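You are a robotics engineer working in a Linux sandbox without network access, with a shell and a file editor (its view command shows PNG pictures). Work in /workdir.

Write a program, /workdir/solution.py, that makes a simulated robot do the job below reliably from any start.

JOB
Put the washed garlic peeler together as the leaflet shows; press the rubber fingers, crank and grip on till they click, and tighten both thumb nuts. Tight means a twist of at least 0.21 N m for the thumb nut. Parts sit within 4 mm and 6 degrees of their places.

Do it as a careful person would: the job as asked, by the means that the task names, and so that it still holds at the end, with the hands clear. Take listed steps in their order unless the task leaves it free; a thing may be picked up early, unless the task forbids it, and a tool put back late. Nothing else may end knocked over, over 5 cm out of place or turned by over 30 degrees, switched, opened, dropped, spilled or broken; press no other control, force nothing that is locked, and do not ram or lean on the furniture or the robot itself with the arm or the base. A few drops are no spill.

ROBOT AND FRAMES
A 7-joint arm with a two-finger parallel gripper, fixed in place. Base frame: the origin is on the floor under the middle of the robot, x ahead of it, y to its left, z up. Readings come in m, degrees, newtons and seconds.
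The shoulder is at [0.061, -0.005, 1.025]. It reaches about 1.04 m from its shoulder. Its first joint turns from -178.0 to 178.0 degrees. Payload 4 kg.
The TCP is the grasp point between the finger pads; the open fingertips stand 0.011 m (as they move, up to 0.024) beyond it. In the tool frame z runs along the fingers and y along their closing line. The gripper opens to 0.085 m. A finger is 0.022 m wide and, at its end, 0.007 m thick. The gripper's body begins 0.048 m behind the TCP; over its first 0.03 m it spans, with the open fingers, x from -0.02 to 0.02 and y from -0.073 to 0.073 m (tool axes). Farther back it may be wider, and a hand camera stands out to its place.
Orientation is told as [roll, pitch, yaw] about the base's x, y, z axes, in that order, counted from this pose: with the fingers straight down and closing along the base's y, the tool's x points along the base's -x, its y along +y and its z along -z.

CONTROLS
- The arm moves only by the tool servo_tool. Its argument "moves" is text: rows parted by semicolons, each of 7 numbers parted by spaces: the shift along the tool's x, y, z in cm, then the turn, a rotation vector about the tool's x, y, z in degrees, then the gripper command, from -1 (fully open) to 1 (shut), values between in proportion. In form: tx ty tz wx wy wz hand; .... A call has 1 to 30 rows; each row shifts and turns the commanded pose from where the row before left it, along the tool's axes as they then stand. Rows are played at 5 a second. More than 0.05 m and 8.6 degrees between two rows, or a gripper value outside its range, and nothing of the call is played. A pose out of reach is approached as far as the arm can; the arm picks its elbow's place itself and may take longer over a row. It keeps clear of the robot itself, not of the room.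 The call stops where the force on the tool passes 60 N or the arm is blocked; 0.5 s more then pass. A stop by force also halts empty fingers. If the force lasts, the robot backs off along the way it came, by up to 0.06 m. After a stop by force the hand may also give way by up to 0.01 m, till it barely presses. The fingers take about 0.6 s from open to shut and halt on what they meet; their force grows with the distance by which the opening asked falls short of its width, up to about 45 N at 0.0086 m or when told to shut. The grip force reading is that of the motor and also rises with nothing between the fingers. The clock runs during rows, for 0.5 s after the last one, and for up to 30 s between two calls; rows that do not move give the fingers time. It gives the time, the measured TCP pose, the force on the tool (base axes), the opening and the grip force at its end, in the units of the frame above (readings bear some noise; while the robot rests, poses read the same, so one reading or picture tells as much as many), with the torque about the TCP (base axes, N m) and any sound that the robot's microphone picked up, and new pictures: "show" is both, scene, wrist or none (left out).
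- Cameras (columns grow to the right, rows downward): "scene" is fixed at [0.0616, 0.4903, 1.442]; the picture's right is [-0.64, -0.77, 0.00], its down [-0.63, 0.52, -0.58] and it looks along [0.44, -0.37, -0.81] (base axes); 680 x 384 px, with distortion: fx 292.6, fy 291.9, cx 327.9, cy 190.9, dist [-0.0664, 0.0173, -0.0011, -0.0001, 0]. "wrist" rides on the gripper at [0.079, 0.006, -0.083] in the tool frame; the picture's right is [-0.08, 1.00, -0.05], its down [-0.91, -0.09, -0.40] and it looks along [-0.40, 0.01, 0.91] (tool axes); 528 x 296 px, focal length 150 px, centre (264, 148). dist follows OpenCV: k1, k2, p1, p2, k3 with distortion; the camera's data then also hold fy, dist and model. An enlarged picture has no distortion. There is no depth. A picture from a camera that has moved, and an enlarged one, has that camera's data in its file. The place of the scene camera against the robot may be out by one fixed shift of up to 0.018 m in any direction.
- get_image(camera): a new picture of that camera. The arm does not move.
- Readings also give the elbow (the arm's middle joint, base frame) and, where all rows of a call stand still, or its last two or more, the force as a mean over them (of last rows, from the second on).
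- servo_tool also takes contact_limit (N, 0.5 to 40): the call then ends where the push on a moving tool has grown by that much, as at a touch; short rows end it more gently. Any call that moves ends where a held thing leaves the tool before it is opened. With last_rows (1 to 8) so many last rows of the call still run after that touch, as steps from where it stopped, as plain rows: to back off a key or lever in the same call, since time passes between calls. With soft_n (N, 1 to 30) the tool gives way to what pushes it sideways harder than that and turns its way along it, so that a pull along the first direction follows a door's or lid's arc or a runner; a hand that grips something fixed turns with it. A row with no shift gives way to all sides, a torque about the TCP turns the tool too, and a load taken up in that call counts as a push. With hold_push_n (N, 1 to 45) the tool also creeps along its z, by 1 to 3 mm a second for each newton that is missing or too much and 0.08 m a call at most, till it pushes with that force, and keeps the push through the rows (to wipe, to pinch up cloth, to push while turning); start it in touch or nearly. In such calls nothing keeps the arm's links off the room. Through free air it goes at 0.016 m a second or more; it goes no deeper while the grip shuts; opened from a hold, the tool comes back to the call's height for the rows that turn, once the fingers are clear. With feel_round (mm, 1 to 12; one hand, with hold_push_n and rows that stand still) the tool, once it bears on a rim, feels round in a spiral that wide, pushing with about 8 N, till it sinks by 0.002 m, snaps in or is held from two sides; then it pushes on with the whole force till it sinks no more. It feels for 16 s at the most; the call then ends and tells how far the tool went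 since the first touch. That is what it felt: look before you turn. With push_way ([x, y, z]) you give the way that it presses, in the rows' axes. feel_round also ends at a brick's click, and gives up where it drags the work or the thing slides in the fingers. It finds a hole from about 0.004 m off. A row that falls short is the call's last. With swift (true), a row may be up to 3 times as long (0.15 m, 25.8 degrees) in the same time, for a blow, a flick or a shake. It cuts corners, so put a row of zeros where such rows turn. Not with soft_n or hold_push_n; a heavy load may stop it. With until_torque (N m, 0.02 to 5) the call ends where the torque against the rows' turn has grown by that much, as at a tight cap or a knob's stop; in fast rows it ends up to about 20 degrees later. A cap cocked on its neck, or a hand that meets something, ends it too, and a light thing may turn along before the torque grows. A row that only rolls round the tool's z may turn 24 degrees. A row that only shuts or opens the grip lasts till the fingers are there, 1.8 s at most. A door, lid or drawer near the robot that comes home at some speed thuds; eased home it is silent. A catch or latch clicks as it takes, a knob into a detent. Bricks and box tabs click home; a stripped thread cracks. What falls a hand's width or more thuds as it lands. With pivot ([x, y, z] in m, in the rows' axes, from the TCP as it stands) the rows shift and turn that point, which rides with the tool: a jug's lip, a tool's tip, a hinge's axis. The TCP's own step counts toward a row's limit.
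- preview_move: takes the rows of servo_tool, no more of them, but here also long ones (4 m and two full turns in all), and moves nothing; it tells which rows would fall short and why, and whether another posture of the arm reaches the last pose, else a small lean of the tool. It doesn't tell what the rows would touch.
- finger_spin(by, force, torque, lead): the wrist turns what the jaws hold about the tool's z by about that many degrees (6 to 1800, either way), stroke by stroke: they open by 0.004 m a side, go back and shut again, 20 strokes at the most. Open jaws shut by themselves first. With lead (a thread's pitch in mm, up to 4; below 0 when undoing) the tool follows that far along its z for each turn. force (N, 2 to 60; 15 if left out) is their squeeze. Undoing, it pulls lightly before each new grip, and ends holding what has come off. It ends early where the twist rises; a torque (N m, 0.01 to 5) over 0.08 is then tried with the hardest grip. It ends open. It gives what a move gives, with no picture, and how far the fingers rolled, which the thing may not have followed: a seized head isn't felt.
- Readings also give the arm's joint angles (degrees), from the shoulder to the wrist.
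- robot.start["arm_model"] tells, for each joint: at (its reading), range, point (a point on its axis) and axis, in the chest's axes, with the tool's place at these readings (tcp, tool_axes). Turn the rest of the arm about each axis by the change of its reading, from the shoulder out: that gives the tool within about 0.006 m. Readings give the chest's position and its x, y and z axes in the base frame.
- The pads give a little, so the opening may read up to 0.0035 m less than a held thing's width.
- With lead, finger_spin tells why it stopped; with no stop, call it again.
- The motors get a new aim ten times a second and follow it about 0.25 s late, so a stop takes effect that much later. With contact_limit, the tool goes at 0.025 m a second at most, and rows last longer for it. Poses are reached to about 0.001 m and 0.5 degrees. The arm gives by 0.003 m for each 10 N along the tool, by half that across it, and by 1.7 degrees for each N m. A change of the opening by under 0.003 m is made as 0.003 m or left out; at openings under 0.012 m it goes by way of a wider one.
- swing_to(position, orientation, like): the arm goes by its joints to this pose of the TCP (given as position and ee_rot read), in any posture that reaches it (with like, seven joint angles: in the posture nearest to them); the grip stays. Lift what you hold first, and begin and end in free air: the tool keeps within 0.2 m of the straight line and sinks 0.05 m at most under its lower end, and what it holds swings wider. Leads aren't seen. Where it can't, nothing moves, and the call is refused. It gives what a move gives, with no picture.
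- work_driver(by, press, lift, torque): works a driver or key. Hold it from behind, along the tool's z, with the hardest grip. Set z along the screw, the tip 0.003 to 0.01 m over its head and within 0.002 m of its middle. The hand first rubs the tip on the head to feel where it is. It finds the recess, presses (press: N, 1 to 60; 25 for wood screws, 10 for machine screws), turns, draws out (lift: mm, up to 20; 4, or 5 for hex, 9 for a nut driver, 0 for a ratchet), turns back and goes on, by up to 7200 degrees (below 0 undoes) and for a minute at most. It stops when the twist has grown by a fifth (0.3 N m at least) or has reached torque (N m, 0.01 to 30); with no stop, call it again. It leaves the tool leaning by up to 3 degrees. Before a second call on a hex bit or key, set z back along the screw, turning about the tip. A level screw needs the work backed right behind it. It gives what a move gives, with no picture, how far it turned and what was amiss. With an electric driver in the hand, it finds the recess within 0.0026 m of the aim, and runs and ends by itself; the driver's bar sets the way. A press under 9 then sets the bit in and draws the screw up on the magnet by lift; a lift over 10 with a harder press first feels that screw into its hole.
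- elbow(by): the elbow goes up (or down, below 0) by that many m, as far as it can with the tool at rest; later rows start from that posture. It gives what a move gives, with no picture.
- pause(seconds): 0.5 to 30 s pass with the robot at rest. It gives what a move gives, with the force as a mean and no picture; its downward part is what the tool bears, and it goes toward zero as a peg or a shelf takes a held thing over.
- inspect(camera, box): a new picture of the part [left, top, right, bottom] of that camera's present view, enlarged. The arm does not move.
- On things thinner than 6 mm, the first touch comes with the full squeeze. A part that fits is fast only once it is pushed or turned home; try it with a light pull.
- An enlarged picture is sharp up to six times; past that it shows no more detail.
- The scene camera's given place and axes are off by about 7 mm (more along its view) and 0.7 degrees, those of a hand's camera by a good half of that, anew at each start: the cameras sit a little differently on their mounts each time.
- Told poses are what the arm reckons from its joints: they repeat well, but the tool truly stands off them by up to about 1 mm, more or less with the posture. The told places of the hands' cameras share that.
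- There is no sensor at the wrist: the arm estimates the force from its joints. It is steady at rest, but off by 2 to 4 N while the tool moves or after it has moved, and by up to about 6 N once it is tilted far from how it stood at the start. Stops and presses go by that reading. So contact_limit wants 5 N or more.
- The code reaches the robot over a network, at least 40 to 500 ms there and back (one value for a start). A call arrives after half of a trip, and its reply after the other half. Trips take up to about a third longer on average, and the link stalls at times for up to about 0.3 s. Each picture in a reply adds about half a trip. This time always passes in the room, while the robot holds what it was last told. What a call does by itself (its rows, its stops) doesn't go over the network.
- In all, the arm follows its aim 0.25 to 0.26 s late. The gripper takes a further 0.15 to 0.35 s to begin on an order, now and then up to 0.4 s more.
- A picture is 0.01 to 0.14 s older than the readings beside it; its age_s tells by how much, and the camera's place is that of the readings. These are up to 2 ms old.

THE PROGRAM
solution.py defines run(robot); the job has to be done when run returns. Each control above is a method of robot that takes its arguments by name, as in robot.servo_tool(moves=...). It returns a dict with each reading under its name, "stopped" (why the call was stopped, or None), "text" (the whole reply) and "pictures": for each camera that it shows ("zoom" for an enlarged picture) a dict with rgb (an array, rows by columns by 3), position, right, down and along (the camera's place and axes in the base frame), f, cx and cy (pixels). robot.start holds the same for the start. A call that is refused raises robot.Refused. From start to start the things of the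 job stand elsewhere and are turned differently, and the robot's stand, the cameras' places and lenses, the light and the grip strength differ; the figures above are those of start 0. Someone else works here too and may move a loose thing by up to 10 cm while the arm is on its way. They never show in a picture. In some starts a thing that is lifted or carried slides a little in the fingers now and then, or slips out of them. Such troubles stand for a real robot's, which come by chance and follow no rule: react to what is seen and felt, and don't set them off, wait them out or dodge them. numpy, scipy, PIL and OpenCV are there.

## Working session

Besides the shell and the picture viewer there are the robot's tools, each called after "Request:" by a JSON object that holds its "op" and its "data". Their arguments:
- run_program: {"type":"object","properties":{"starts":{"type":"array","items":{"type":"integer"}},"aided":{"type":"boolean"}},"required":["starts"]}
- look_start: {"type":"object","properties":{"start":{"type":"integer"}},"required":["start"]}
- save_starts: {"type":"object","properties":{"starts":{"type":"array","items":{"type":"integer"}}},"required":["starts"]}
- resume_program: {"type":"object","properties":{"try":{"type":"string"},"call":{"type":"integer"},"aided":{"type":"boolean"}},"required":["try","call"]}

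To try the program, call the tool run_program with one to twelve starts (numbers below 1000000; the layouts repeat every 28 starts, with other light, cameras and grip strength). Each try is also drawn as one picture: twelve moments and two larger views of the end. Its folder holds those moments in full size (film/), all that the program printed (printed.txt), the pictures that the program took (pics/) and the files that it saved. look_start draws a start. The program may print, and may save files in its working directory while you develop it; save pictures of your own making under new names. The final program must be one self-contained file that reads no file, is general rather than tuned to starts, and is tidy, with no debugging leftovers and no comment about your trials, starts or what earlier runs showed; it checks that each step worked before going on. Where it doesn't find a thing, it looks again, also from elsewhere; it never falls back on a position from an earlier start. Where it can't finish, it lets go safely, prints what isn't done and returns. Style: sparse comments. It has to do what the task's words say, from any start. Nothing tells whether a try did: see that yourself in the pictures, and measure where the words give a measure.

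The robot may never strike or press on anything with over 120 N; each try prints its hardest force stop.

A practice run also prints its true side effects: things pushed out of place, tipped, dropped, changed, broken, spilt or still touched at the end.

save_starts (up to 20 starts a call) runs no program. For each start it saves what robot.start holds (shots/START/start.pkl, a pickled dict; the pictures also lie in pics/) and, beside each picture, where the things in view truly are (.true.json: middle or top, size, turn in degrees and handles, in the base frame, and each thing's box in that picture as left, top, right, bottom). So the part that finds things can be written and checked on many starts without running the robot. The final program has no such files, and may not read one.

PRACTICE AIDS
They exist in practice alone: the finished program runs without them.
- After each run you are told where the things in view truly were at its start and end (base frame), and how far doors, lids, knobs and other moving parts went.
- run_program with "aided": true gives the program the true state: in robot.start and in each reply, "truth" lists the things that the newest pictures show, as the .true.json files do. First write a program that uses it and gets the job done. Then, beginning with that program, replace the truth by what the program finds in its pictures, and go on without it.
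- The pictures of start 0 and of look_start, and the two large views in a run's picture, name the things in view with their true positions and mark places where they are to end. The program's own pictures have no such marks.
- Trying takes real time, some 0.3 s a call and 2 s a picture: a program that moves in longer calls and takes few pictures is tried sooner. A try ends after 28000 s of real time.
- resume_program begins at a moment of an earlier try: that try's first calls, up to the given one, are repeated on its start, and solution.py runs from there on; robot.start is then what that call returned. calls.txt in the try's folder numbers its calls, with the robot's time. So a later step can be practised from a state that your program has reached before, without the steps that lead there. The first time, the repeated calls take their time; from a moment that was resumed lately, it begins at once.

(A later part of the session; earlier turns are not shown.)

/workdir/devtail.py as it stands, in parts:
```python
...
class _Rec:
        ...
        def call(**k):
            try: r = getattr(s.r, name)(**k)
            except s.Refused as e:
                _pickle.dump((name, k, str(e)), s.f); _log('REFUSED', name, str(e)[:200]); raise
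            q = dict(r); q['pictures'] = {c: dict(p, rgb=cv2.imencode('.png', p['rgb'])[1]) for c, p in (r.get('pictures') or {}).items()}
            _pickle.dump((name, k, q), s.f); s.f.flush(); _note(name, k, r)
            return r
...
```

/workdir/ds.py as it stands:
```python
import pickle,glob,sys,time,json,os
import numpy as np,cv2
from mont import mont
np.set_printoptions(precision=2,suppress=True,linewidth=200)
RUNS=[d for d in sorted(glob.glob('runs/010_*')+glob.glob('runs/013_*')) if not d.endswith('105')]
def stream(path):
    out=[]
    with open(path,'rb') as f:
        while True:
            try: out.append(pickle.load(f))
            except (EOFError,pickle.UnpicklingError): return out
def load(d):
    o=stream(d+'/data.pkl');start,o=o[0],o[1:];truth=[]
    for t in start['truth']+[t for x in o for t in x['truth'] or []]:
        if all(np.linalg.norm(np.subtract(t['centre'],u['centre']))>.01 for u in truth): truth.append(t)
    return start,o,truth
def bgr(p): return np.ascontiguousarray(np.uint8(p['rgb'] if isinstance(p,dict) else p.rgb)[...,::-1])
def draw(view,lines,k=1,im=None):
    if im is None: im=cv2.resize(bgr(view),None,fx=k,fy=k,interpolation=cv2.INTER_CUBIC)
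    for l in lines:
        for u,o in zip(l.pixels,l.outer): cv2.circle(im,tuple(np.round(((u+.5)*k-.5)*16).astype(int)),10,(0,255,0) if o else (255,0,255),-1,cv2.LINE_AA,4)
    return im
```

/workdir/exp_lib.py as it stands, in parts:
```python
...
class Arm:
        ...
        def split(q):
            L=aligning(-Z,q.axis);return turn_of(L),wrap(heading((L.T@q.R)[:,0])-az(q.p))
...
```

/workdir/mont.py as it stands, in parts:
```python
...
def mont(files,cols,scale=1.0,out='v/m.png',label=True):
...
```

```bash
cd /workdir && ls runs/015_start0 && cat runs/015_start0/log.txt | cut -c1-260
```

```text
calls.txt
film
film.png
log.txt
pics
printed.txt
rec.pkl
solution.py
  28   36.4 p019 calibrate E [-0.8  1.2 -0.1] [-0.3  0.1 -0.1] base [507.1 340.  737. ] 131.6 scale 0.9745 q 0.98
  28   36.4 p019 take_stock stopper[286 622 749] tilt0 s0.96, lid[631 103 748] tilt0 s0.95, finger[311 773 745] tilt90 s0.93, finger[646 426 745] tilt90 s0.89, nut[339 212 744] tilt0 s0.89, finger[175 563 745] tilt90 s0.87, rotor[311 345 789] tilt0 s0.86, drum
  30   49.9 p020 grasp cost 0.2 att [ 0.  0.  0. 20.] w18 r0.68
  32   52.4 p021 examine pan[455 555 748] tilt0 s0.84
  36   57.4 p022 check_hold pan change [ 0.   0.1 -0.1] [-0.2  0.1  0. ] score 0.83 w 17.1
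  37   58.9 p022 fetch pan moved [-0.5 -0.2 -0.1] yaw 0.0, tool err [-0.2 -0.2 -0.3] [0.1 0.3 0.1] width 17.1/17.5 j [ 48  67 -19  43  18  72  13]
  39   63.4 p023 sight base shift [-80. -80.] moved [-0.3  0.3  0. ] yaw 0.0 score 0.93
  41   65.9 p024 check_hold pan change [-0. -0.  0.] [-0.1  0.1  0. ] score 0.85 w 17.1
  43   71.0 p024 lower err [-0.2 -0.1  0.9] [ 0.1 -0.1 -0. ] F [-1.3 -1.7  4. ]
  46   73.5 p025 confirm [-0.3 -0.1 -0. ] [ 0. -0.  0.] score 0.83
  46   73.5 p025 insert pan short -0.6 att [  0.  -0.   0. -52.] cpu 10 ======
  48   77.2 p026 grasp cost 0.3 att [  0.   0.   0. -27.] w21 r0.54
  50   80.2 p027 examine collar[351 450 743] tilt0 s0.93
  54   85.0 p028 check_hold collar change [0.4 0.  0.2] [ 0.   0.4 -0. ] score 0.70 w 21.3
  55   86.7 p028 fetch collar moved [-0.2 -0.4 -0.2] yaw 0.0, tool err [-0.3  0.2  0.2] [-0.2  0.3  0.1] width 21.3/21.4 j [ 50  48 -12  86  12  47 -36]
  57   90.0 p029 sight base shift [-40.   0.] moved [ 0.1 -0.5  0. ] yaw -0.1 score 0.89
  59   91.9 p030 check_hold collar change [-0.2 -0.   0.3] [-0.1 -0.1  0. ] score 0.74 w 21.3
  61   96.6 p030 lower err [-0.2  0.1  0.8] [-0.1 -0.  -0. ] F [-1.4 -1.9  4.2]
  64   99.1 p031 confirm [-0.5 -0.1 -0. ] [0. 0. 0.] score 0.93
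  64   99.1 p031 insert collar short -0.7 att [  0.   0.   0. -52.] cpu 11 ======
  66  102.8 p032 grasp cost 0.0 att [  0.   0.   0. -54.] w12 r0.43
  68  105.8 p033 examine rotor[311 345 789] tilt0 s0.88
  72  112.5 p034 check_hold rotor change [ 0.5 -0.  -0. ] [-0.   0.1  0.6] score 0.84 w 11.5
  73  114.1 p034 fetch rotor moved [-0.2 -0.  -0.1] yaw -1.3, tool err [0.1 0.4 0.2] [ 0.1 -0.  -0.1] width 11.5/11.7 j [ 49  32  -7 107   6  41 -60]
  75  116.7 p035 sight base shift [-80. -80.] moved [0.1 0.1 0. ] yaw 0.0 score 0.89
  77  119.3 p036 check_hold rotor change [ 0.2  0.  -0.1] [-0.  -0.   0.4] score 0.83 w 11.5
  79  123.6 p036 lower err [0.2 0.4 1.1] [-0.   0.1  0.2] F [-1.5 -2.   3.6]
  82  126.6 p037 confirm [-0.6 -0.   0. ] [ 0.  0. -0.] score 0.89
  82  126.6 p037 insert rotor short -0.4 att [  0.   0.   0. -36.] cpu 12 ======
  84  129.2 p038 grasp cost 10.8 att [ -3. -15.   0. -11.] w29 r0.72
  86  131.9 p039 examine finger[646 425 745] tilt90 s0.89
  89  137.3 p039 TROUBLE the jaws didn't get the finger
  93  141.7 p040 grasp cost 11.1 att [15. -3.  0. 79.] w16 r0.72
  95  145.8 p041 examine finger[647 425 745] tilt90 s0.88
  99  151.1 p042 check_hold finger change [ 0.4 -0.8  0.2] [0.  0.5 0. ] score 0.69 w 12.9
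 100  152.6 p042 fetch finger moved [ 0.3  0.  -0.3] yaw -0.2, tool err [-0.2  0.2  0.2] [-0.2 -0.  -0.3] width 12.9/15.6 j [ 23  76 -28  27  13  78  80]
 102  159.1 p043 check_hold finger change [-0.3 -0.1  0.4] [-0.1  0.1  0. ] score 0.60 w 12.9
 106  164.7 p043 set_down finger[367 445 745] tilt90 s0.60 att [-14.  -3.   0. -76.] err [ 69  45   7  90  13  44 -92]
 106  164.7 p043 grasp cost 1.7 att [-51. -11.   0. -77.] w16 r0.54
 108  167.3 p044 examine finger[366 446 744] tilt90 s0.91
 112  172.5 p045 check_hold finger change [0.6 0.8 0.5] [-0.   0.4 -0. ] score 0.76 w 13.3
 113  174.2 p045 fetch finger moved [-0.6  0.8 -0.3] yaw 0.4, tool err [-0.1 -0.3 -0.3] [ 0.  -0.   0.1] width 13.3/15.6 j [ 101   64   31   87   31   50 -126]
 115  179.7 p046 check_hold finger change [ 0.   0.5 -0. ] [-0.4  0.2  0. ] score 0.47 w 13.3
 119  185.5 p046 set_down finger[352 445 752] tilt0 s0.47 att [-34.  19.   0.  62.] err [ 68  65 -13  54  37  94  34]
 119  185.5 p046 grasp cost 2.6 att [ 0.  0.  0. 63.] w16 r0.53
 121  188.5 p047 examine finger[351 444 752] tilt0 s0.98
 125  193.8 p048 check_hold finger change [-0.5 -0.2  0.1] [ 0.  -0.7  0. ] score 0.74 w 13.3
 126  195.5 p048 fetch finger moved [-1.3 -0.8  0.5] yaw -0.0, tool err [ 0.3 -0.6  0.1] [ 0.1  0.  -0.3] width 13.3/15.6 j [ 41  50 -27  87  27  50  42]
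 128  201.0 p049 sight rotor shift [-40.   0.] moved [-0.8 -5.4  0. ] yaw -8.5 score 0.92
 130  203.6 p050 check_hold finger change [-0.1 -0.1  0. ] [ 0.  -0.1  0. ] score 0.78 w 13.3
 132  207.4 p050 lower err [0.9 0.3 1.1] [ 0.2  0.2 -0. ] F [-0.9 -1.2  4.4]
 139  215.4 p050    > servo_tool {} z809.4 F [-4.4, -1.2, 21.2] w15.7 joints allow a turn about the tool's z of: [150.0, -270.0] | heard: snap
 140  216.9 p050 press True way 14 now [ 0.8  2.  -1.8] [ 0.2 -0.4 -0.1] F [0.8 1.6 3.3]
 143  220.1 p051 confirm [0.1 2.6 0. ] [-0. -0. -0.] score 0.98
 143  220.1 p051 insert finger short -0.4 att [ -1.  -0.   0. -58.] cpu 15 ======
 145  224.5 p052 grasp cost 2.4 att [-30.  23.   0.  53.] w16 r0.52
 147  228.3 p053 examine finger[226 484 745] tilt90 s0.97
 151  233.3 p054 check_hold finger change [ 0.5 -0.   0.1] [-0.   0.3 -0. ] score 0.49 w 13.3
 152  234.9 p054 fetch finger moved [0.1 0.7 0. ] yaw -1.1, tool err [ 0.4 -0.4  0. ] [-0.1 -0.   0.2] width 13.3/15.6 j [ 79  68 -18  54  37  94  25]
 154  240.4 p055 check_hold finger change [ 0. -0.  0.] [-0.  0. -0.] score 0.93 w 13.3
 158  246.7 p055 set_down finger[247 490 752] tilt0 s0.93 att [-49. -17.   0. -71.] err [ 107   54   14   97   52   54 -140]
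 158  246.7 p055 grasp cost 2.8 att [  0.   0.   0. -69.] w16 r0.52
 160  250.0 p056 examine finger[247 490 752] tilt0 s0.98
 164  255.5 p057 check_hold finger change [ 0.6 -0.1  0.2] [-0.  -0.9 -0. ] score 0.87 w 13.3
 165  257.0 p057 fetch finger moved [-0.   0.3  0.5] yaw -0.0, tool err [-0.1  0.8 -0.2] [0.  0.  0.2] width 13.3/15.6 j [ 58  47 -19  88  19  48 -84]
 167  260.6 p058 sight rotor shift [-40.   0.] moved [-2.   1.3  0. ] yaw 3.9 score 0.90
 169  263.4 p059 check_hold finger change [-0.1  0.   0. ] [ 0. -0.  0.] score 0.83 w 13.3
 171  267.1 p059 lower err [0.2 0.4 1.2] [-0.  0. -0.] F [-1.2 -1.9  3.9]
 179  276.2 p059    > servo_tool {} z808.9 F [-5.3, -6.2, 25.3] w15.7 joints allow a turn about the tool's z of: [230.0, -190.0] | heard: snap
 180  277.8 p059 press True way 16 now [ 1.7 -0.4 -2.5] [ 0.3 -0.3  0.1] F [-0.6 -1.6  5.5]
 183  280.5 p060 confirm [ 0.9 -1.2  0. ] [ 0. -0. -0.] score 0.97
 183  280.5 p060 insert finger short -0.3 att [ 0. -1.  0. 26.] cpu 18 ======
 185  284.1 p061 grasp cost 2.7 att [ 14.  26.   0. -28.] w16 r0.47
 187  287.2 p062 examine finger[173 441 745] tilt90 s0.97
 191  292.4 p063 check_hold finger change [ 0.5 -0.1  0.2] [ 0.   0.5 -0. ] score 0.74 w 13.3
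 192  293.9 p063 fetch finger moved [0.9 0.1 0.1] yaw -0.4, tool err [-0.2  0.4  0.6] [ 0.  -0.  -0.2] width 13.3/15.6 j [ 53  63 -32  68  14  81 -35]
 194  298.4 p064 check_hold finger change [ 0. -0.  0.] [0. 0. 0.] score 0.77 w 13.3
 198  304.0 p064 set_down finger[217 460 752] tilt0 s0.77 att [ 56. -19.   0.  71.] err [ -3  91 -78 100  37  43  73]
 198  304.0 p064 grasp cost 2.7 att [  0.   0.   0. -11.] w16 r0.49
 200  309.0 p065 examine finger[218 461 752] tilt0 s0.98
 204  314.2 p066 check_hold finger change [ 0.3 -0.1  0.2] [-0.  -1.4 -0. ] score 0.72 w 12.9
 205  315.8 p066 fetch finger moved [1.  0.9 0.6] yaw -0.0, tool err [ 0.1 -0.1 -0.2] [ 0.1 -0.2 -0. ] width 12.9/15.6 j [ 55  45 -26  96  26  44 -33]
 207  320.7 p067 sight rotor shift [0. 0.] moved [0.6 0.4 0. ] yaw -1.2 score 0.94
 209  323.1 p068 check_hold finger change [-0.   0.5  0. ] [-0.  -0.1  0. ] score 0.52 w 12.9
 211  326.8 p068 lower err [ 0.7 -0.3  1.8] [-0.1 -0.  -0.2] F [ 1.9 -3.1  5.6]
 217  333.8 p068    > servo_tool {} z810.1 F [0.9, -4.2, 20.0] w15.0 joints allow a turn about the tool's z of: [120.0, -310.0] | heard: snap
 218  335.2 p068 press True way 12 now [ 1.9  0.5 -1.9] [ 0.3 -0.2  0.2] F [ 3.5 -0.5  4.7]
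 221  337.9 p069 confirm [1.5 0.5 0. ] [-0.  0.  0.] score 0.92
 221  337.9 p069 insert finger short 0.3 att [ -1.   0.   0. -92.] cpu 20 ======
 223  343.2 p070 grasp cost 2.1 att [-52.   7.   0. -98.] w16 r0.58
 225  348.1 p071 examine finger[175 563 744] tilt90 s0.90
 229  353.3 p072 check_hold finger change [-0.   0.9  0.3] [-0.2 -0.1  0. ] score 0.72 w 13.3
 230  354.9 p072 fetch finger moved [-0.2 -0.2 -0.3] yaw 0.8, tool err [ 0.3 -0.9 -0.4] [-0.2  0.   0. ] width 13.3/15.6 j [ 107   72   12   55   34   83 -130]
 232  360.7 p073 check_hold finger change [-0.   0.2  0. ] [-0.2  0.2  0. ] score 0.57 w 13.3
 236  366.6 p073 set_down finger[217 520 752] tilt0 s0.57 att [-34.  16.   0.  65.] err [ 80  67 -25  54  47  96  33]
 236  366.6 p073 grasp cost 3.7 att [  0.   0.   0. -28.] w16 r0.54
 238  371.4 p074 examine finger[217 520 752] tilt0 s0.98
 242  376.8 p075 check_hold finger change [ 0.2 -0.1  0.1] [-0. -1. -0.] score 0.78 w 12.3
 243  378.4 p075 fetch finger moved [-0.4 -0.5  0.5] yaw -0.0, tool err [-0.5  0.1 -0.3] [ 0.2 -0.1  0.1] width 12.3/15.6 j [ 62  49 -20  84  20  50 -43]
 245  382.2 p076 sight rotor shift [0. 0.] moved [0.6 0.7 0. ] yaw -1.3 score 0.93
 247  384.6 p077 check_hold finger change [-0.1 -0.1  0. ] [ 0.  -0.1 -0. ] score 0.83 w 12.3
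 249  388.2 p077 lower err [0.1 0.4 1.4] [ 0.3 -0.1  0.1] F [-0.5 -1.2  4.3]
 253  392.9 p077    > servo_tool {} z809.7 F [-1.8, -3.1, 13.8] w14.7 joints allow a turn about the tool's z of: [160.0, -280.0] | heard: snap
 254  394.1 p077 press True way 8 now [ 0.5  0.8 -2. ] [-0.2 -0.   0.1] F [ 0.9 -1.4  3.8]
 257  396.7 p078 confirm [0.2 0.3 0. ] [-0. -0.  0.] score 0.97
 257  396.7 p078 insert finger short -0.1 att [ -1.  -1.   0. -61.] cpu 23 ======
 259  401.3 p079 grasp cost 7.9 att [ 53. -28.   0.  62.] w16 r0.80
 261  405.3 p080 examine finger[312 772 745] tilt90 s0.92
 265  410.6 p081 check_hold finger change [ 2.4 -0.1  0.1] [ 0.  -0.1 -0. ] score 0.55 w 13.6
 266  412.2 p081 fetch finger moved [ 0.8 -1.   0. ] yaw -1.2, tool err [ 0.1 -0.4 -0. ] [-0.1 -0.1  0.3] width 13.6/15.6 j [ 44  94 -61  22   1  65  92]
 268  417.5 p082 check_hold finger change [-0.1 -0.1  0. ] [ 0.  -0.2 -0. ] score 0.48 w 13.3
 272  423.7 p082 set_down finger[232 535 752] tilt0 s0.48 att [-27.  12.   0.  67.] err [ 76  63 -24  57  43  87  37]
 272  423.7 p082 grasp cost 2.6 att [  0.   0.   0. -42.] w16 r0.56
 274  428.7 p083 examine finger[234 535 752] tilt0 s0.98
 278  434.1 p084 check_hold finger change [ 0.7 -0.1  0.2] [ 0.  -1.4  0. ] score 0.85 w 13.3
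 279  435.8 p084 fetch finger moved [2.3 0.  0.7] yaw -0.0, tool err [ 0.1 -0.   0.3] [0.2 0.1 0.1] width 13.3/15.6 j [ 65  50 -12  80  12  52 -50]
 281  439.4 p085 sight rotor shift [0. 0.] moved [0.3 0.1 0. ] yaw -0.5 score 0.93
 283  441.9 p086 check_hold finger change [0.  0.2 0. ] [-0.2  0.3 -0. ] score 0.83 w 14.7
 285  445.6 p086 lower err [0.7 0.5 1.8] [-0.2 -0.1  0. ] F [ 0.1 -0.9  3.3]
 292  453.6 p086    > servo_tool {} z810.0 F [-4.5, -4.7, 23.5] w15.7 joints allow a turn about the tool's z of: [250.0, -190.0] | heard: snap
 293  455.2 p086 press True way 14 now [ 0.2 -0.4 -2. ] [-0.  -0.  -0.2] F [1.3 0.2 2.8]
 296  458.0 p087 confirm [-0.1  0.   0. ] [ 0. -0.  0.] score 0.90
 296  458.0 p087 insert finger short 0.3 att [ 1. -1.  0. 33.] cpu 25 ======
 298  461.9 p088 grasp cost 10.5 att [12. -9.  0. 52.] w16 r0.73
 300  465.5 p089 examine finger[788 -25 745] tilt90 s0.93
 304  470.8 p090 check_hold finger change [-0.4 -0.1  0. ] [ 0.   0.3 -0. ] score 0.93 w 13.3
 305  472.3 p090 fetch finger moved [-0.  0. -0.] yaw 2.0, tool err [0.1 0.5 0.6] [ 0.  0. -0.] width 13.3/15.6 j [-14  69 -20  42   7  63  56]
 307  478.6 p091 check_hold finger change [-0.  -0.1  0.1] [ 0.   0.4 -0. ] score 0.92 w 13.3
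 311  484.1 p091 set_down finger[487 145 745] tilt90 s0.92 att [-14.   2.   0. -99.] err [  39   41   17  101    4   43 -109]
 311  484.1 p091 grasp cost 1.5 att [60. -7.  0. 84.] w16 r0.45
 313  491.0 p092 examine finger[488 146 744] tilt90 s0.91
 317  496.1 p093 check_hold finger change [ 0.1 -0.7  0.5] [ 0.  -0.7  0. ] score 0.78 w 13.3
 318  497.6 p093 fetch finger moved [ 0.6  0.3 -0.3] yaw -0.4, tool err [-0.4  0.  -0.4] [ 0.1 -0.   0.1] width 13.3/15.6 j [-52  91 -72  93  26  54  91]
 320  503.2 p094 check_hold finger change [-0.  -0.2  0.1] [ 0.1 -0.1 -0. ] score 0.75 w 13.3
 324  509.1 p094 set_down finger[487 145 752] tilt0 s0.75 att [ 25.  16.   0. -57.] err [ -7  52 -21  82  -6  68 -46]
 324  509.1 p094 grasp cost 4.5 att [ 0.  0.  0. 41.] w16 r0.45
 326  513.9 p095 examine finger[486 145 752] tilt0 s0.98
 330  519.1 p096 check_hold finger change [-0.5 -0.1  0.1] [ 0.  -0.9  0. ] score 0.72 w 13.3
 331  520.6 p096 fetch finger moved [-0.5 -0.4  0.5] yaw -0.0, tool err [-0.1  0.7 -0.2] [-0.1 -0.  -0.1] width 13.3/15.6 j [ -4  44 -35 104  36  43  10]
 333  524.1 p097 sight rotor shift [0. 0.] moved [0.4 0.6 0. ] yaw 0.6 score 0.94
 335  526.7 p098 check_hold finger change [-3.6 -0.3 -0.4] [-0.   0.7 -0. ] score 0.02 w 14.7
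 337  530.4 p098    > servo_tool {'contact_limit': 8} z819.0 F [-0.6, -1.9, 2.1] w15.0 joints allow a turn about the tool's z of: [300.0, -140.0] | stopped in row 8: the force on the tool changed by as much as was asked; the commanded pose now lies on the row'
 338  532.3 p098    > servo_tool {'contact_limit': 8} z819.1 F [-0.7, -1.3, 1.0] w15.0 joints allow a turn about the tool's z of: [300.0, -140.0] | stopped in row 6: the force on the tool changed by as much as was asked; the commanded pose now lies on the row'
 338  532.3 p098 lower err [0.4 0.4 8.8] [ 0.3 -0.2 -0. ] F [-0.7 -1.3  1. ]
 339  539.3 p098    > servo_tool {'hold_push_n': 8, 'feel_round': 4} z811.8 F [-1.3, 0.1, 1.2] w15.0 joints allow a turn about the tool's z of: [300.0, -140.0] | the tool went since the first touch: [-0.0016, -0.0056, -0.0071] | stopped in row 5: it sank and b
 340  540.7 p098 lower err [-0.3  0.5  0.9] [0.2 0.1 0.1] F [-0.2 -1.5  3.7]
 348  549.8 p098    > servo_tool {} z809.1 F [-1.7, -3.4, 24.6] w15.0 joints allow a turn about the tool's z of: [300.0, -140.0] | heard: snap
 349  551.3 p098 press True way 16 now [ 3.1  1.6 -1.6] [-0.1 -0.5 -0.4] F [3.7 2.  1.9]
 352  554.4 p099 confirm [0. 0. 0.] [0. 0. 0.] score 0.00
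 352  554.4 p099 insert finger short -0.6 att [ 0.  0.  0. 82.] cpu 29 ======
 354  558.7 p100 grasp cost 1.7 att [ -6. -14.   0. -25.] w3 r0.73
 356  561.4 p101 examine drum[724 244 773] tilt0 s0.86
 360  566.2 p102 check_hold drum change [ 0.1 -0.1 -0.1] [-0.4  0.4 -0. ] score 0.91 w 3.8
 361  567.7 p102 fetch drum moved [-1.1 -0.4 -0.3] yaw 0.0, tool err [-0.4  0.  -0.5] [ 0.3  0.3 -0. ] width 3.8/3.1 j [ 20  60 -20  51  27  60 -40]
 363  571.5 p103 sight pan shift [0. 0.] moved [-0.1 -0.  -0. ] yaw 0.0 score 0.91
 365  573.5 p104 check_hold drum change [-0.1  0.1  0.1] [-0.2 -0.1 -0. ] score 0.82 w 3.8
 368  582.5 p104 lower err [-0.4  1.2  0.7] [ 0.1 -0.2 -0. ] F [-0.5 -1.6  1.2]
 371  584.9 p105 confirm [-0.8  0.3 -0. ] [0. 0. 0.] score 0.87
 371  584.9 p105 insert drum short -0.8 att [  5. -14.   0.  17.] cpu 30 ======
 373  588.3 p106 grasp cost 0.0 att [ 0.  0.  0. 19.] w35 r0.62
 375  590.5 p107 examine lid[629 102 748] tilt0 s0.85
 379  596.0 p108 check_hold lid change [ 1.1  0.3 -1.5] [-0.  -2.5 -0.4] score 0.70 w 34.7
 380  597.7 p108 fetch lid moved [-1.7 -0.8 -0.7] yaw 0.1, tool err [-0.4 -0.1  0.4] [ 0.1  0.2 -0.1] width 34.7/34.6 j [ -1  59 -27  65  26  62   4]
 382  601.1 p109 sight base shift [-80.   0.] moved [ 0.1 -0.2  0. ] yaw -0.0 score 0.88
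 384  603.4 p110 check_hold lid change [0.4 0.  1. ] [ 0.3  1.4 -0.3] score 0.80 w 34.7
 386  608.7 p110 lower err [0.6 0.1 1.6] [0.2 0.3 0.2] F [-1.8 -3.8  5.3]
 389  611.5 p111 confirm [ 0.4 -0.5  0. ] [-0.  0.  0.] score 0.88
 389  611.5 p111 insert lid short 0.1 att [-0. -1.  0.  3.] cpu 30 ======
 391  613.8 p112 grasp cost 3.7 att [ -8. -13.   0. -31.] w25 r0.73
 393  617.0 p113 examine bush[687 375 745] tilt0 s0.96
 397  621.6 p114 check_hold bush change [ 0.2 -0.   0.1] [-0.1 -0.3 -0. ] score 0.74 w 24.8
 398  623.3 p114 fetch bush moved [-0.6 -0.6 -0.2] yaw 0.0, tool err [-0.2 -0.5 -0.1] [-0.1  0.  -0.1] width 24.8/25.3 j [ 29  64 -15  52  26  56 -48]
 400  626.8 p115 sight rotor shift [-40.   0.] moved [-0.5  0.1  0. ] yaw -0.0 score 0.77
 402  628.8 p116 check_hold bush change [-0.1  0.   0.1] [-0.   0.1 -0. ] score 0.95 w 24.8
 404  634.4 p116    > servo_tool {'contact_limit': 8} z862.8 F [-0.6, -2.4, 1.6] w24.8 joints allow a turn about the tool's z of: [230.0, -220.0] | stopped in row 16: the force on the tool changed by as much as was asked; the commanded pose now lies on the row
 405  636.0 p116 lower err [-0.  -0.3  3.7] [-0.  -0.3 -0.1] F [ 0.6 -2.8  6.7]
 408  638.9 p117 confirm [-0.7 -1.1  0. ] [ 0. -0. -0.] score 0.91
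 408  638.9 p117 insert bush short 2.2 att [  2. -15.   0.   8.] cpu 31 ======
 410  642.4 p118 grasp cost 1.2 att [  0.   0.   0. -25.] w33 r0.66
 412  644.9 p119 examine stopper[286 621 748] tilt0 s0.99
 416  650.2 p120 check_hold stopper change [-0.1  0.   0.5] [-0.1 -0.   0. ] score 0.94 w 33.3
 417  651.8 p120 fetch stopper moved [ 0.3 -1.2 -0.4] yaw 0.0, tool err [0.5 0.1 0.8] [ 0.   0.3 -0.1] width 33.3/33.1 j [ 60  65 -28  50  27  70 -38]
 419  655.6 p121 sight lid shift [-40.   0.] moved [-0.4 -0.5  0. ] yaw -0.0 score 0.96
 421  657.4 p122 check_hold stopper change [-0.   0.   0.2] [-0.1  0.3  0. ] score 0.95 w 33.3
 423  660.8 p122    > servo_tool {'contact_limit': 8} z883.3 F [-2.3, -1.2, 1.8] w33.3 joints allow a turn about the tool's z of: [240.0, -170.0] | stopped in row 7: the force on the tool changed by as much as was asked; the commanded pose now lies on the row'
 424  662.9 p122    > servo_tool {'contact_limit': 8} z881.6 F [-1.0, -2.3, 2.1] w33.3 joints allow a turn about the tool's z of: [240.0, -170.0] | stopped in row 6: the force on the tool changed by as much as was asked; the commanded pose now lies on the row'
 425  664.6 p122    > servo_tool {'contact_limit': 8} z881.6 F [-1.0, -2.0, 2.1] w33.3 joints allow a turn about the tool's z of: [240.0, -170.0] | stopped in row 5: the force on the tool changed by as much as was asked; the commanded pose now lies on the row'
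 425  664.6 p122 lower err [-0.2  0.2  6.3] [ 0. -0. -0.] F [-1.  -2.   2.1]
 426  682.0 p122    > servo_tool {'hold_push_n': 8, 'feel_round': 4} z877.5 F [-3.9, 0.3, 9.6] w33.3 joints allow a turn about the tool's z of: [240.0, -170.0] | the tool went since the first touch: [0.0011, 0.0001, -0.0042]
 427  683.5 p122 lower err [0.1 0.  2.1] [0.3 0.  0.1] F [-4.9  0.6 11.7]
 430  686.4 p123 confirm [ 1.  -0.8  0. ] [-0.  0.  0.] score 0.96
 430  686.4 p123 insert stopper short 0.6 att [-0.  0.  0. 37.] cpu 32 ======
 432  689.3 p124 grasp cost 0.5 att [  0.   0.   0. -37.] w27 r0.35
 434  691.9 p125 examine nut[340 211 743] tilt0 s0.94
 438  697.0 p126 check_hold nut change [0.2 0.  0.3] [ 0.1  0.6 -0. ] score 0.78 w 27.3
 439  698.6 p126 fetch nut moved [ 0.1 -0.1 -0.3] yaw 0.0, tool err [0.5 0.8 0.6] [ 0.   0.3 -0.2] width 27.3/27.1 j [ 25  33 -16 123  19  26 -56]
 441  701.7 p127 sight base shift [0. 0.] moved [-0.5  0.1  0. ] yaw -0.0 score 0.65
 443  703.5 p128 check_hold nut change [-0.3 -0.   0.3] [ 0.  -0.1 -0. ] score 0.85 w 27.3
 445  707.2 p128 lower err [ 0.2 -0.2  0.5] [-0.1 -0.   0.2] F [-0.6 -1.7  2.6]
 448  710.0 p129 confirm [ 0.3 -0.4 -0. ] [ 0. -0.  0.] score 0.92
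 448  710.0 p129 insert nut short -1.0 att [  0.   0.   0. -46.] cpu 33 ======
 452  714.6 p131 measure_nut gap 6.80 nut [ 83.6   0.3 105.3] tilt 0.6 lid dz 0.3
 455  782.0 p131    > finger_spin {'by': 1800.0, 'torque': 0.3, 'lead': 1.25} z865.6 F [-0.4, -1.8, 0.2] w40.3 fingers rolled: 910.0 | strokes: 6
 460  791.5 p133 measure_nut gap 3.70 nut [ 83.5   0.  102.8] tilt 0.3 lid dz 1.0
 463  859.3 p133    > finger_spin {'by': 921.9871421852913, 'torque': 0.3, 'lead': 1.25} z862.6 F [-0.6, -0.7, 1.2] w40.9 fingers rolled: 910.0 | strokes: 6
 468  868.6 p135 measure_nut gap 0.95 nut [83.7  0.5 99. ] tilt 0.4 lid dz 0.0
 470  872.1 p136 grasp cost 0.5 att [ -7. -13.   0. -28.] w27 r0.73
 472  874.5 p137 examine nut[273 706 744] tilt0 s0.91
 476  879.7 p138 check_hold nut change [ 0.6 -0.   0.4] [ 0.  -1.4  0. ] score 0.77 w 27.3
 477  881.3 p138 fetch nut moved [-0.5 -1.  -0.2] yaw 0.0, tool err [-0.  -0.4  0.4] [ 0. -0. -0.] width 27.3/27.1 j [ 76  64  -3  50  13  54 -38]
 479  885.9 p139 sight base shift [-40.   0.] moved [ 0.8 -0.4  0. ] yaw 0.0 score 0.86
 481  887.8 p140 check_hold nut change [-0.2 -0.   0.2] [ 0.  -0.6  0. ] score 0.92 w 27.3
 483  891.5 p140 lower err [-0.1 -0.2  0.4] [0.1 0.4 0.1] F [-2.2 -3.   3. ]
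 486  894.0 p141 confirm [-0.4 -0.  -0. ] [ 0.  0. -0.] score 0.91
 486  894.0 p141 insert nut short -1.1 att [  5. -16.   0.  16.] cpu 34 ======
 490  898.1 p143 measure_nut gap 5.58 nut [-83.5   0.7 106. ] tilt 0.5 lid dz 2.2
 493  965.3 p143    > finger_spin {'by': 1463.0097420251896, 'torque': 0.3, 'lead': 1.25} z866.1 F [0.6, -1.1, 0.5] w40.3 fingers rolled: 910.0 | strokes: 6
 498  975.6 p145 measure_nut gap 2.81 nut [-83.8   0.9 102.5] tilt 0.2 lid dz 1.5
 501 1029.6 p145    > finger_spin {'by': 666.4943170741791, 'torque': 0.3, 'lead': 1.25} z864.2 F [-0.7, -1.2, 1.0] w40.9 fingers rolled: 666.0 | strokes: 5
 506 1037.2 p147 measure_nut gap 1.24 nut [-83.6   0.6 100.8] tilt 0.1 lid dz 1.5
 509 1084.9 p147    > finger_spin {'by': 1080.0, 'torque': 0.3, 'lead': 1.25} z862.2 F [0.7, -2.3, 0.2] w40.3 fingers rolled: 471.0 | strokes: 5 | stopped: the twist at the wrist rose to the torque asked for
 513 1111.6 p147    > finger_spin {'by': 1080.0, 'torque': 0.3, 'lead': 1.25} z860.2 F [-1.1, -1.7, -0.1] w40.9 fingers rolled: 166.0 | strokes: 3 | stopped: the twist at the wrist rose to the torque asked for
 517 1131.5 p147    > finger_spin {'by': 1080.0, 'torque': 0.3, 'lead': 1.25} z862.5 F [1.2, -2.3, 1.2] w40.3 fingers rolled: 1.0 | strokes: 2 | stopped: the twist at the wrist rose to the torque asked for
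 522 1137.6 p149 measure_nut gap 0.35 nut [84.4  0.7 98.5] tilt 0.2 lid dz 0.2
 526 1141.6 p151 measure_nut gap 0.01 nut [-83.8   0.6  98.8] tilt 0.5 lid dz 0.7
 528 1144.7 p152 grasp cost 0.1 att [ 0.  0.  0. 52.] w21 r0.58
 530 1147.9 p153 examine crank[618 -36 746] tilt0 s0.80
 534 1152.9 p154 check_hold crank change [ 0.3 -0.   0.1] [-0.   0.1 -0.4] score 0.83 w 21.3
 535 1154.4 p154 fetch crank moved [-0.3 -0.9 -0.2] yaw -0.4, tool err [-0.6  0.1 -0.1] [-0.1  0.1 -0.2] width 21.3/21.4 j [-6 52 -8 76  8 53 46]
 537 1159.3 p155 sight rotor shift [0. 0.] moved [ 0.1 -0.3 -0. ] yaw -0.0 score 0.63
 539 1161.3 p156 check_hold crank change [ 0.1  0.1 -0. ] [-0.   0.   0.1] score 0.77 w 21.3
 541 1165.0 p156 lower err [0.  0.  1.8] [-0.  -0.1 -0.2] F [ 0.6 -2.5  3.9]
 547 1172.1 p156    > servo_tool {} z898.0 F [-2.3, -3.3, 18.9] w21.3 joints allow a turn about the tool's z of: [120.0, -300.0] | heard: snap
 548 1173.4 p156 press True way 12 now [ 0.7  0.2 -1.6] [ 0.3 -0.3 -0. ] F [0.6 0.2 3.5]
 551 1175.9 p157 confirm [ 0.5  0.  -0. ] [-0. -0. -0.] score 0.74
 551 1175.9 p157 insert crank short 0.3 att [  0.  -0.   0. -86.] cpu 35 ======
 553 1179.9 p158 grasp cost 7.7 att [ 52. -29.   0.  61.] w25 r0.81
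 555 1183.6 p159 examine grip[877  93 749] tilt90 s0.93
 559 1189.1 p160 check_hold grip change [ 1.7 -0.8  0.5] [ 0.2 -0.7 -0. ] score 0.58 w 25.2
 560 1190.6 p160 fetch grip moved [ 0.7 -0.6 -0.2] yaw -8.9, tool err [-0.  -0.2  0.1] [-0.3 -0.2 -0.2] width 25.2/25.3 j [-25  84 -42  44 -25  44  98]
 562 1196.9 p161 check_hold grip change [-0.4 -0.2  0.5] [ 0.1 -1.  -0. ] score 0.64 w 25.2
 564 1200.4 p161    > servo_tool {'contact_limit': 6} z779.0 F [0.3, -3.2, 1.6] w25.2 joints allow a turn about the tool's z of: [150.0, -260.0] | stopped in row 5: the force on the tool changed by as much as was asked; the commanded pose now lies on the row's
 566 1203.1 p161 set_down grip[607  70 754] tilt0 s0.64 att [ 26.  12.   0. -66.] err [ -5  58   1  62 -24  79 -46]
 566 1203.1 p161 grasp cost 0.0 att [ 0.  0.  0. -7.] w25 r0.55
 568 1205.9 p162 examine grip[607  72 754] tilt0 s0.92
 572 1211.1 p163 check_hold grip change [-0.  -0.1 -0. ] [ 0.1 -0.2  0. ] score 0.74 w 24.8
 573 1212.6 p163 fetch grip moved [-0.4  1.6 -0.2] yaw 0.0, tool err [ 0.  -0.2 -0.3] [-0.  -0.   0.2] width 24.8/25.3 j [ 6 48 -2 82  2 50 -8]
 575 1216.4 p164 sight crank shift [0. 0.] moved [ 0.4 -0.  -0. ] yaw 0.0 score 0.77
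 577 1218.3 p165 check_hold grip change [-0. -0.  0.] [ 0.  -0.1  0. ] score 0.88 w 24.8
 579 1222.0 p165 lower err [-0.2  0.3  1.3] [ 0.1 -0.3 -0.1] F [-0.6 -1.4  3. ]
 582 1225.4 p165    > servo_tool {} z910.6 F [-1.6, -2.3, 9.8] w24.8 joints allow a turn about the tool's z of: [150.0, -270.0] | heard: snap
 583 1226.6 p165 press True way 6 now [ 0.3  0.  -0.9] [-0.   0.3  0.2] F [-0.5 -1.8  3.6]
 586 1229.2 p166 confirm [-0.2  0.  -0. ] [0. 0. 0.] score 0.90
 586 1229.2 p166 insert grip short -0.2 att [ -0.  -0.   0. -58.] cpu 36 ======
 587 1232.4 p166 END
```

View /workdir/runs/015_start0/film.png

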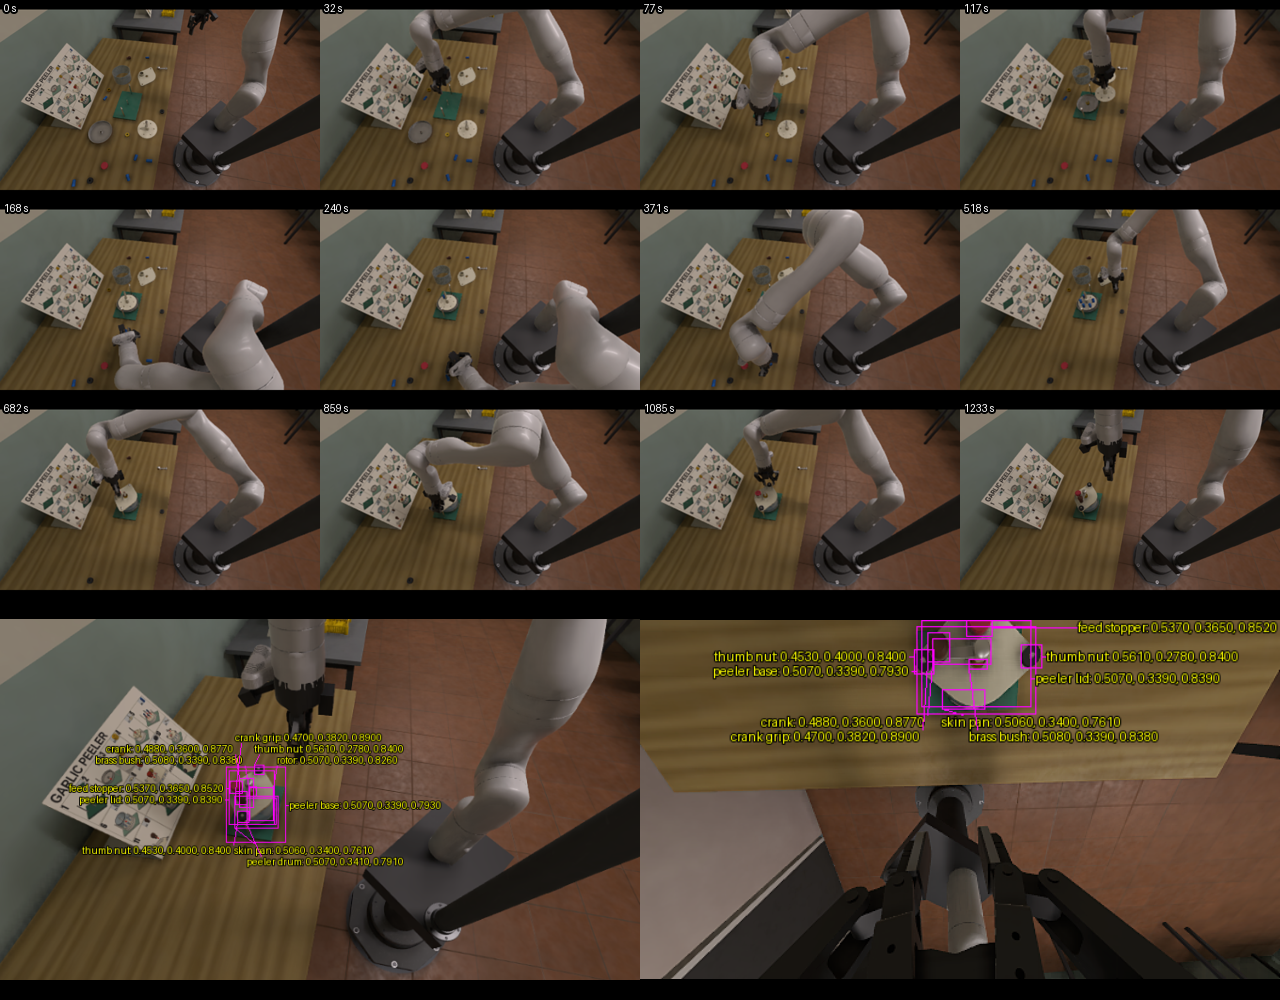

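```bash
cd /workdir && cat mont.py; ls runs/015_start0/pics | head -8; ls runs/015_start0/pics | wc -l; cat runs/015_start0/printed.txt | tail -20 | cut -c1-400; grep -n -B12 -A3 "score 0.00\|TROUBLE" runs/015_start4/log.txt | cut -c1-220; du -sh runs/015*
```

```text
import sys,cv2,numpy as np
def mont(files,cols,scale=1.0,out='v/m.png',label=True):
    ims=[cv2.imread(f) if isinstance(f,str) else f for f in files]
    ims=[cv2.resize(i,None,fx=scale,fy=scale,interpolation=cv2.INTER_CUBIC if scale>1 else cv2.INTER_AREA) for i in ims]
    h=max(i.shape[0] for i in ims);w=max(i.shape[1] for i in ims)
    rows=(len(ims)+cols-1)//cols
    M=np.zeros((rows*h,cols*w,3),np.uint8)
    for k,i in enumerate(ims):
        r,c=divmod(k,cols);M[r*h:r*h+i.shape[0],c*w:c*w+i.shape[1]]=i
        if label: cv2.putText(M,files[k][-28:] if isinstance(files[k],str) else str(k),(c*w+3,r*h+12),0,0.4,(0,255,255),1)
    cv2.imwrite(out,M)
if __name__=='__main__':
    mont(sys.argv[3:],int(sys.argv[1]),float(sys.argv[2]))
000_scene.json
000_scene.png
000_wrist.json
000_wrist.png
001_scene.json
001_scene.png
004_zoom.json
004_zoom.png
336
Trying again: the jaws didn't get the finger
the finger isn't seen in its place
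The peeler is together.
3-  30   47.9 p020 grasp cost 0.1 att [  0.   0.   0. -60.] w17 r0.64
4-  32   50.9 p021 examine pan[ 380 -557  745] tilt0 s0.81
5-  36   55.8 p022 check_hold pan change [0.1 0.  0.2] [-0.   0.1  0. ] score 0.80 w 16.7
6-  37   57.1 p022 fetch pan moved [1.3 0.6 0.2] yaw -0.0, tool err [-0.4  0.6  0.3] [-0.1  0.1 -0.1] width 16.7/17.3 j [-60  59   2  58  -1  62 -59]
7-  39   61.9 p023 sight base shift [-80.  80.] moved [-0.  -0.1  0. ] yaw 0.0 score 0.88
8-  41   64.0 p024 check_hold pan change [0. 0. 0.] [-0.  0.  0.] score 0.85 w 16.7
9-  43   68.9 p024    > servo_tool {'contact_limit': 8} z777.4 F [3.2, 0.1, 2.8] w16.7 joints allow a turn about the tool's z of: [210.0, -250.0] | stopped in row 15: the force on the tool changed by as much as was asked
10-  43   68.9 p024 lower err [-0.4 -0.2  1.4] [ 0.  -0.1  0.3] F [3.2 0.1 2.8]
11-  46   71.2 p025 confirm [-0. -0.  0.] [0. 0. 0.] score 0.80
12-  46   71.2 p025 insert pan short -0.1 att [  0.   0.   0. -21.] cpu 9 ======
13-  48   74.5 p026 grasp cost 0.4 att [  0.   0.   0. -32.] w21 r0.45
14-  50   77.1 p027 examine collar[441 234 740] tilt0 s0.02
15:  50   77.1 p027 TROUBLE the collar isn't where it was seen
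16-  55   83.2 p029 candidates collar[400 326 740] tilt0 s0.80, collar[317 110 740] tilt0 s0.57, collar[320 113 745] tilt90 s0.48, collar[401 325 745] tilt90 s0.44, collar[664  46 740] tilt0 s0.25
17-  55   83.2 p029 search missing []
18-  57   85.5 p030 grasp cost 0.4 att [ 0.  0.  0. 61.] w21 r0.47
--
123- 286  431.1 p088 examine finger[ 439 -337  742] tilt90 s0.90
124- 286  431.1 p088 grasp cost 1.9 att [45. -6.  0. 83.] w15 r0.50
125- 288  438.4 p089 examine finger[ 440 -336  742] tilt90 s0.90
126- 292  443.5 p090 check_hold finger change [-1.   0.8  0.1] [-0.2 -0.6  0. ] score 0.68 w 13.5
127- 293  444.8 p090 fetch finger moved [0.7 0.4 0.1] yaw -0.1, tool err [ 0.7  1.1 -0.5] [ 0.1 -0.1  0.1] width 13.5/15.4 j [-57  57  18  91 -62  72 151]
128- 295  450.5 p091 check_hold finger change [-0.1  0.1  0.1] [-0.1  0.6  0. ] score 0.57 w 13.5
129- 299  455.7 p091 set_down finger[ 439 -332  748] tilt0 s0.57 att [ 44.  10.   0. -77.] err [-44  66  43  73 -65 100 -23]
130- 299  455.7 p091 grasp cost 2.9 att [  0.   0.   0. -19.] w15 r0.50
131- 301  459.8 p092 examine finger[ 440 -333  749] tilt0 s0.98
132- 305  464.6 p093 check_hold finger change [0.2 0.  0.1] [-0. -1. -0.] score 0.93 w 13.2
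133- 306  465.9 p093 fetch finger moved [ 0.9 -0.7  0.6] yaw -0.0, tool err [0.3 0.1 0.1] [-0.1  0.   0.1] width 13.2/15.4 j [-11  54  52  95 -49  58  21]
134- 308  471.4 p094 sight rotor shift [0. 0.] moved [0.5 0.2 0. ] yaw 1.5 score 0.91
135: 310  473.7 p095 check_hold finger change [-0.1  0.   0. ] [ 0.  -0.1  0. ] score 0.00 w 13.2
136- 312  477.1 p095 lower err [0.1 0.2 0.9] [-0.1 -0.  -0.1] F [0.9 0.3 2.7]
137- 318  483.3 p095    > servo_tool {} z805.7 F [-0.5, -0.9, 20.3] w14.9 joints allow a turn about the tool's z of: [320.0, -140.0] | heard: snap
138- 319  484.5 p095 press True way 12 now [ 2.5 -0.9 -1.4] [-0.2 -0.3 -0.3] F [ 5.  -1.2  1.5]
139: 322  487.6 p096 confirm [0. 0. 0.] [0. 0. 0.] score 0.00
140- 322  487.6 p096 insert finger short -0.6 att [ 1.  0.  0. 90.] cpu 27 ======
141- 324  492.5 p097 grasp cost 6.5 att [-34. -17.   0. 116.] w15 r0.75
142- 326  497.4 p098 examine finger[ 620 -511  742] tilt90 s0.96
59M	runs/015_start0
59M	runs/015_start4
```

```bash
cd /workdir && df -h . | tail -1; cat > sp.py <<'E'
# sp.py RUN cols scale call...   montage of the pictures taken at (or last before) these calls
import sys,glob,os
from mont import mont
d=glob.glob('runs/'+sys.argv[1])[0];fs=sorted(glob.glob(d+'/pics/*.png'),key=lambda f:int(os.path.basename(f).split('_')[0]))
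num=lambda f:int(os.path.basename(f).split('_')[0])
out=[]
for a in sys.argv[4:]:
    if '-' in a: x,y=map(int,a.split('-'));out+=[f for f in fs if x<=num(f)<=y]
    else: out.append([f for f in fs if num(f)<=int(a)][-1])
mont(out,int(sys.argv[2]),float(sys.argv[3]))
E
python sp.py 015_start0 4 0.55 278 283 326 330 333 335 352 296
```

```text
/dev/vda        252G  2.5G   79G   4% /
```

View /workdir/v/m.png

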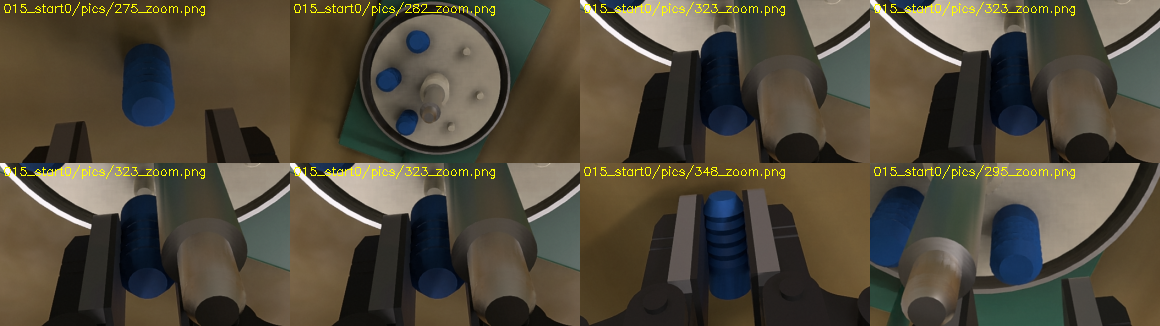

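```bash
cd /workdir && cat > sp.py <<'E'
# sp.py RUN cols scale call...   montage of the pictures taken at (or last before) these calls (numbers as in log.txt)
from ds import *
d=glob.glob('runs/'+sys.argv[1])[0];rec=stream(d+'/rec.pkl')
P={n:list(r[2]['pictures'].values())[0]['rgb'] for n,r in enumerate(rec) if n and isinstance(r[2],dict) and r[2]['pictures']}
out=[]
for a in sys.argv[4:]:
    if '-' in a: x,y=map(int,a.split('-'));out+=[n for n in P if x<=n<=y]
    else: out.append(max(n for n in P if n<=int(a)))
ims=[]
for n in out:
    im=np.ascontiguousarray(cv2.imdecode(P[n],1)[...,::-1]);cv2.putText(im,str(n),(4,30),0,1,(0,255,255),2);ims.append(im)
mont(ims,int(sys.argv[2]),float(sys.argv[3]),label=False)
E
python sp.py 015_start0 4 0.55 86 326 330 333 335 352 408 430 448 522 526 586
```

```text
(no output)
```

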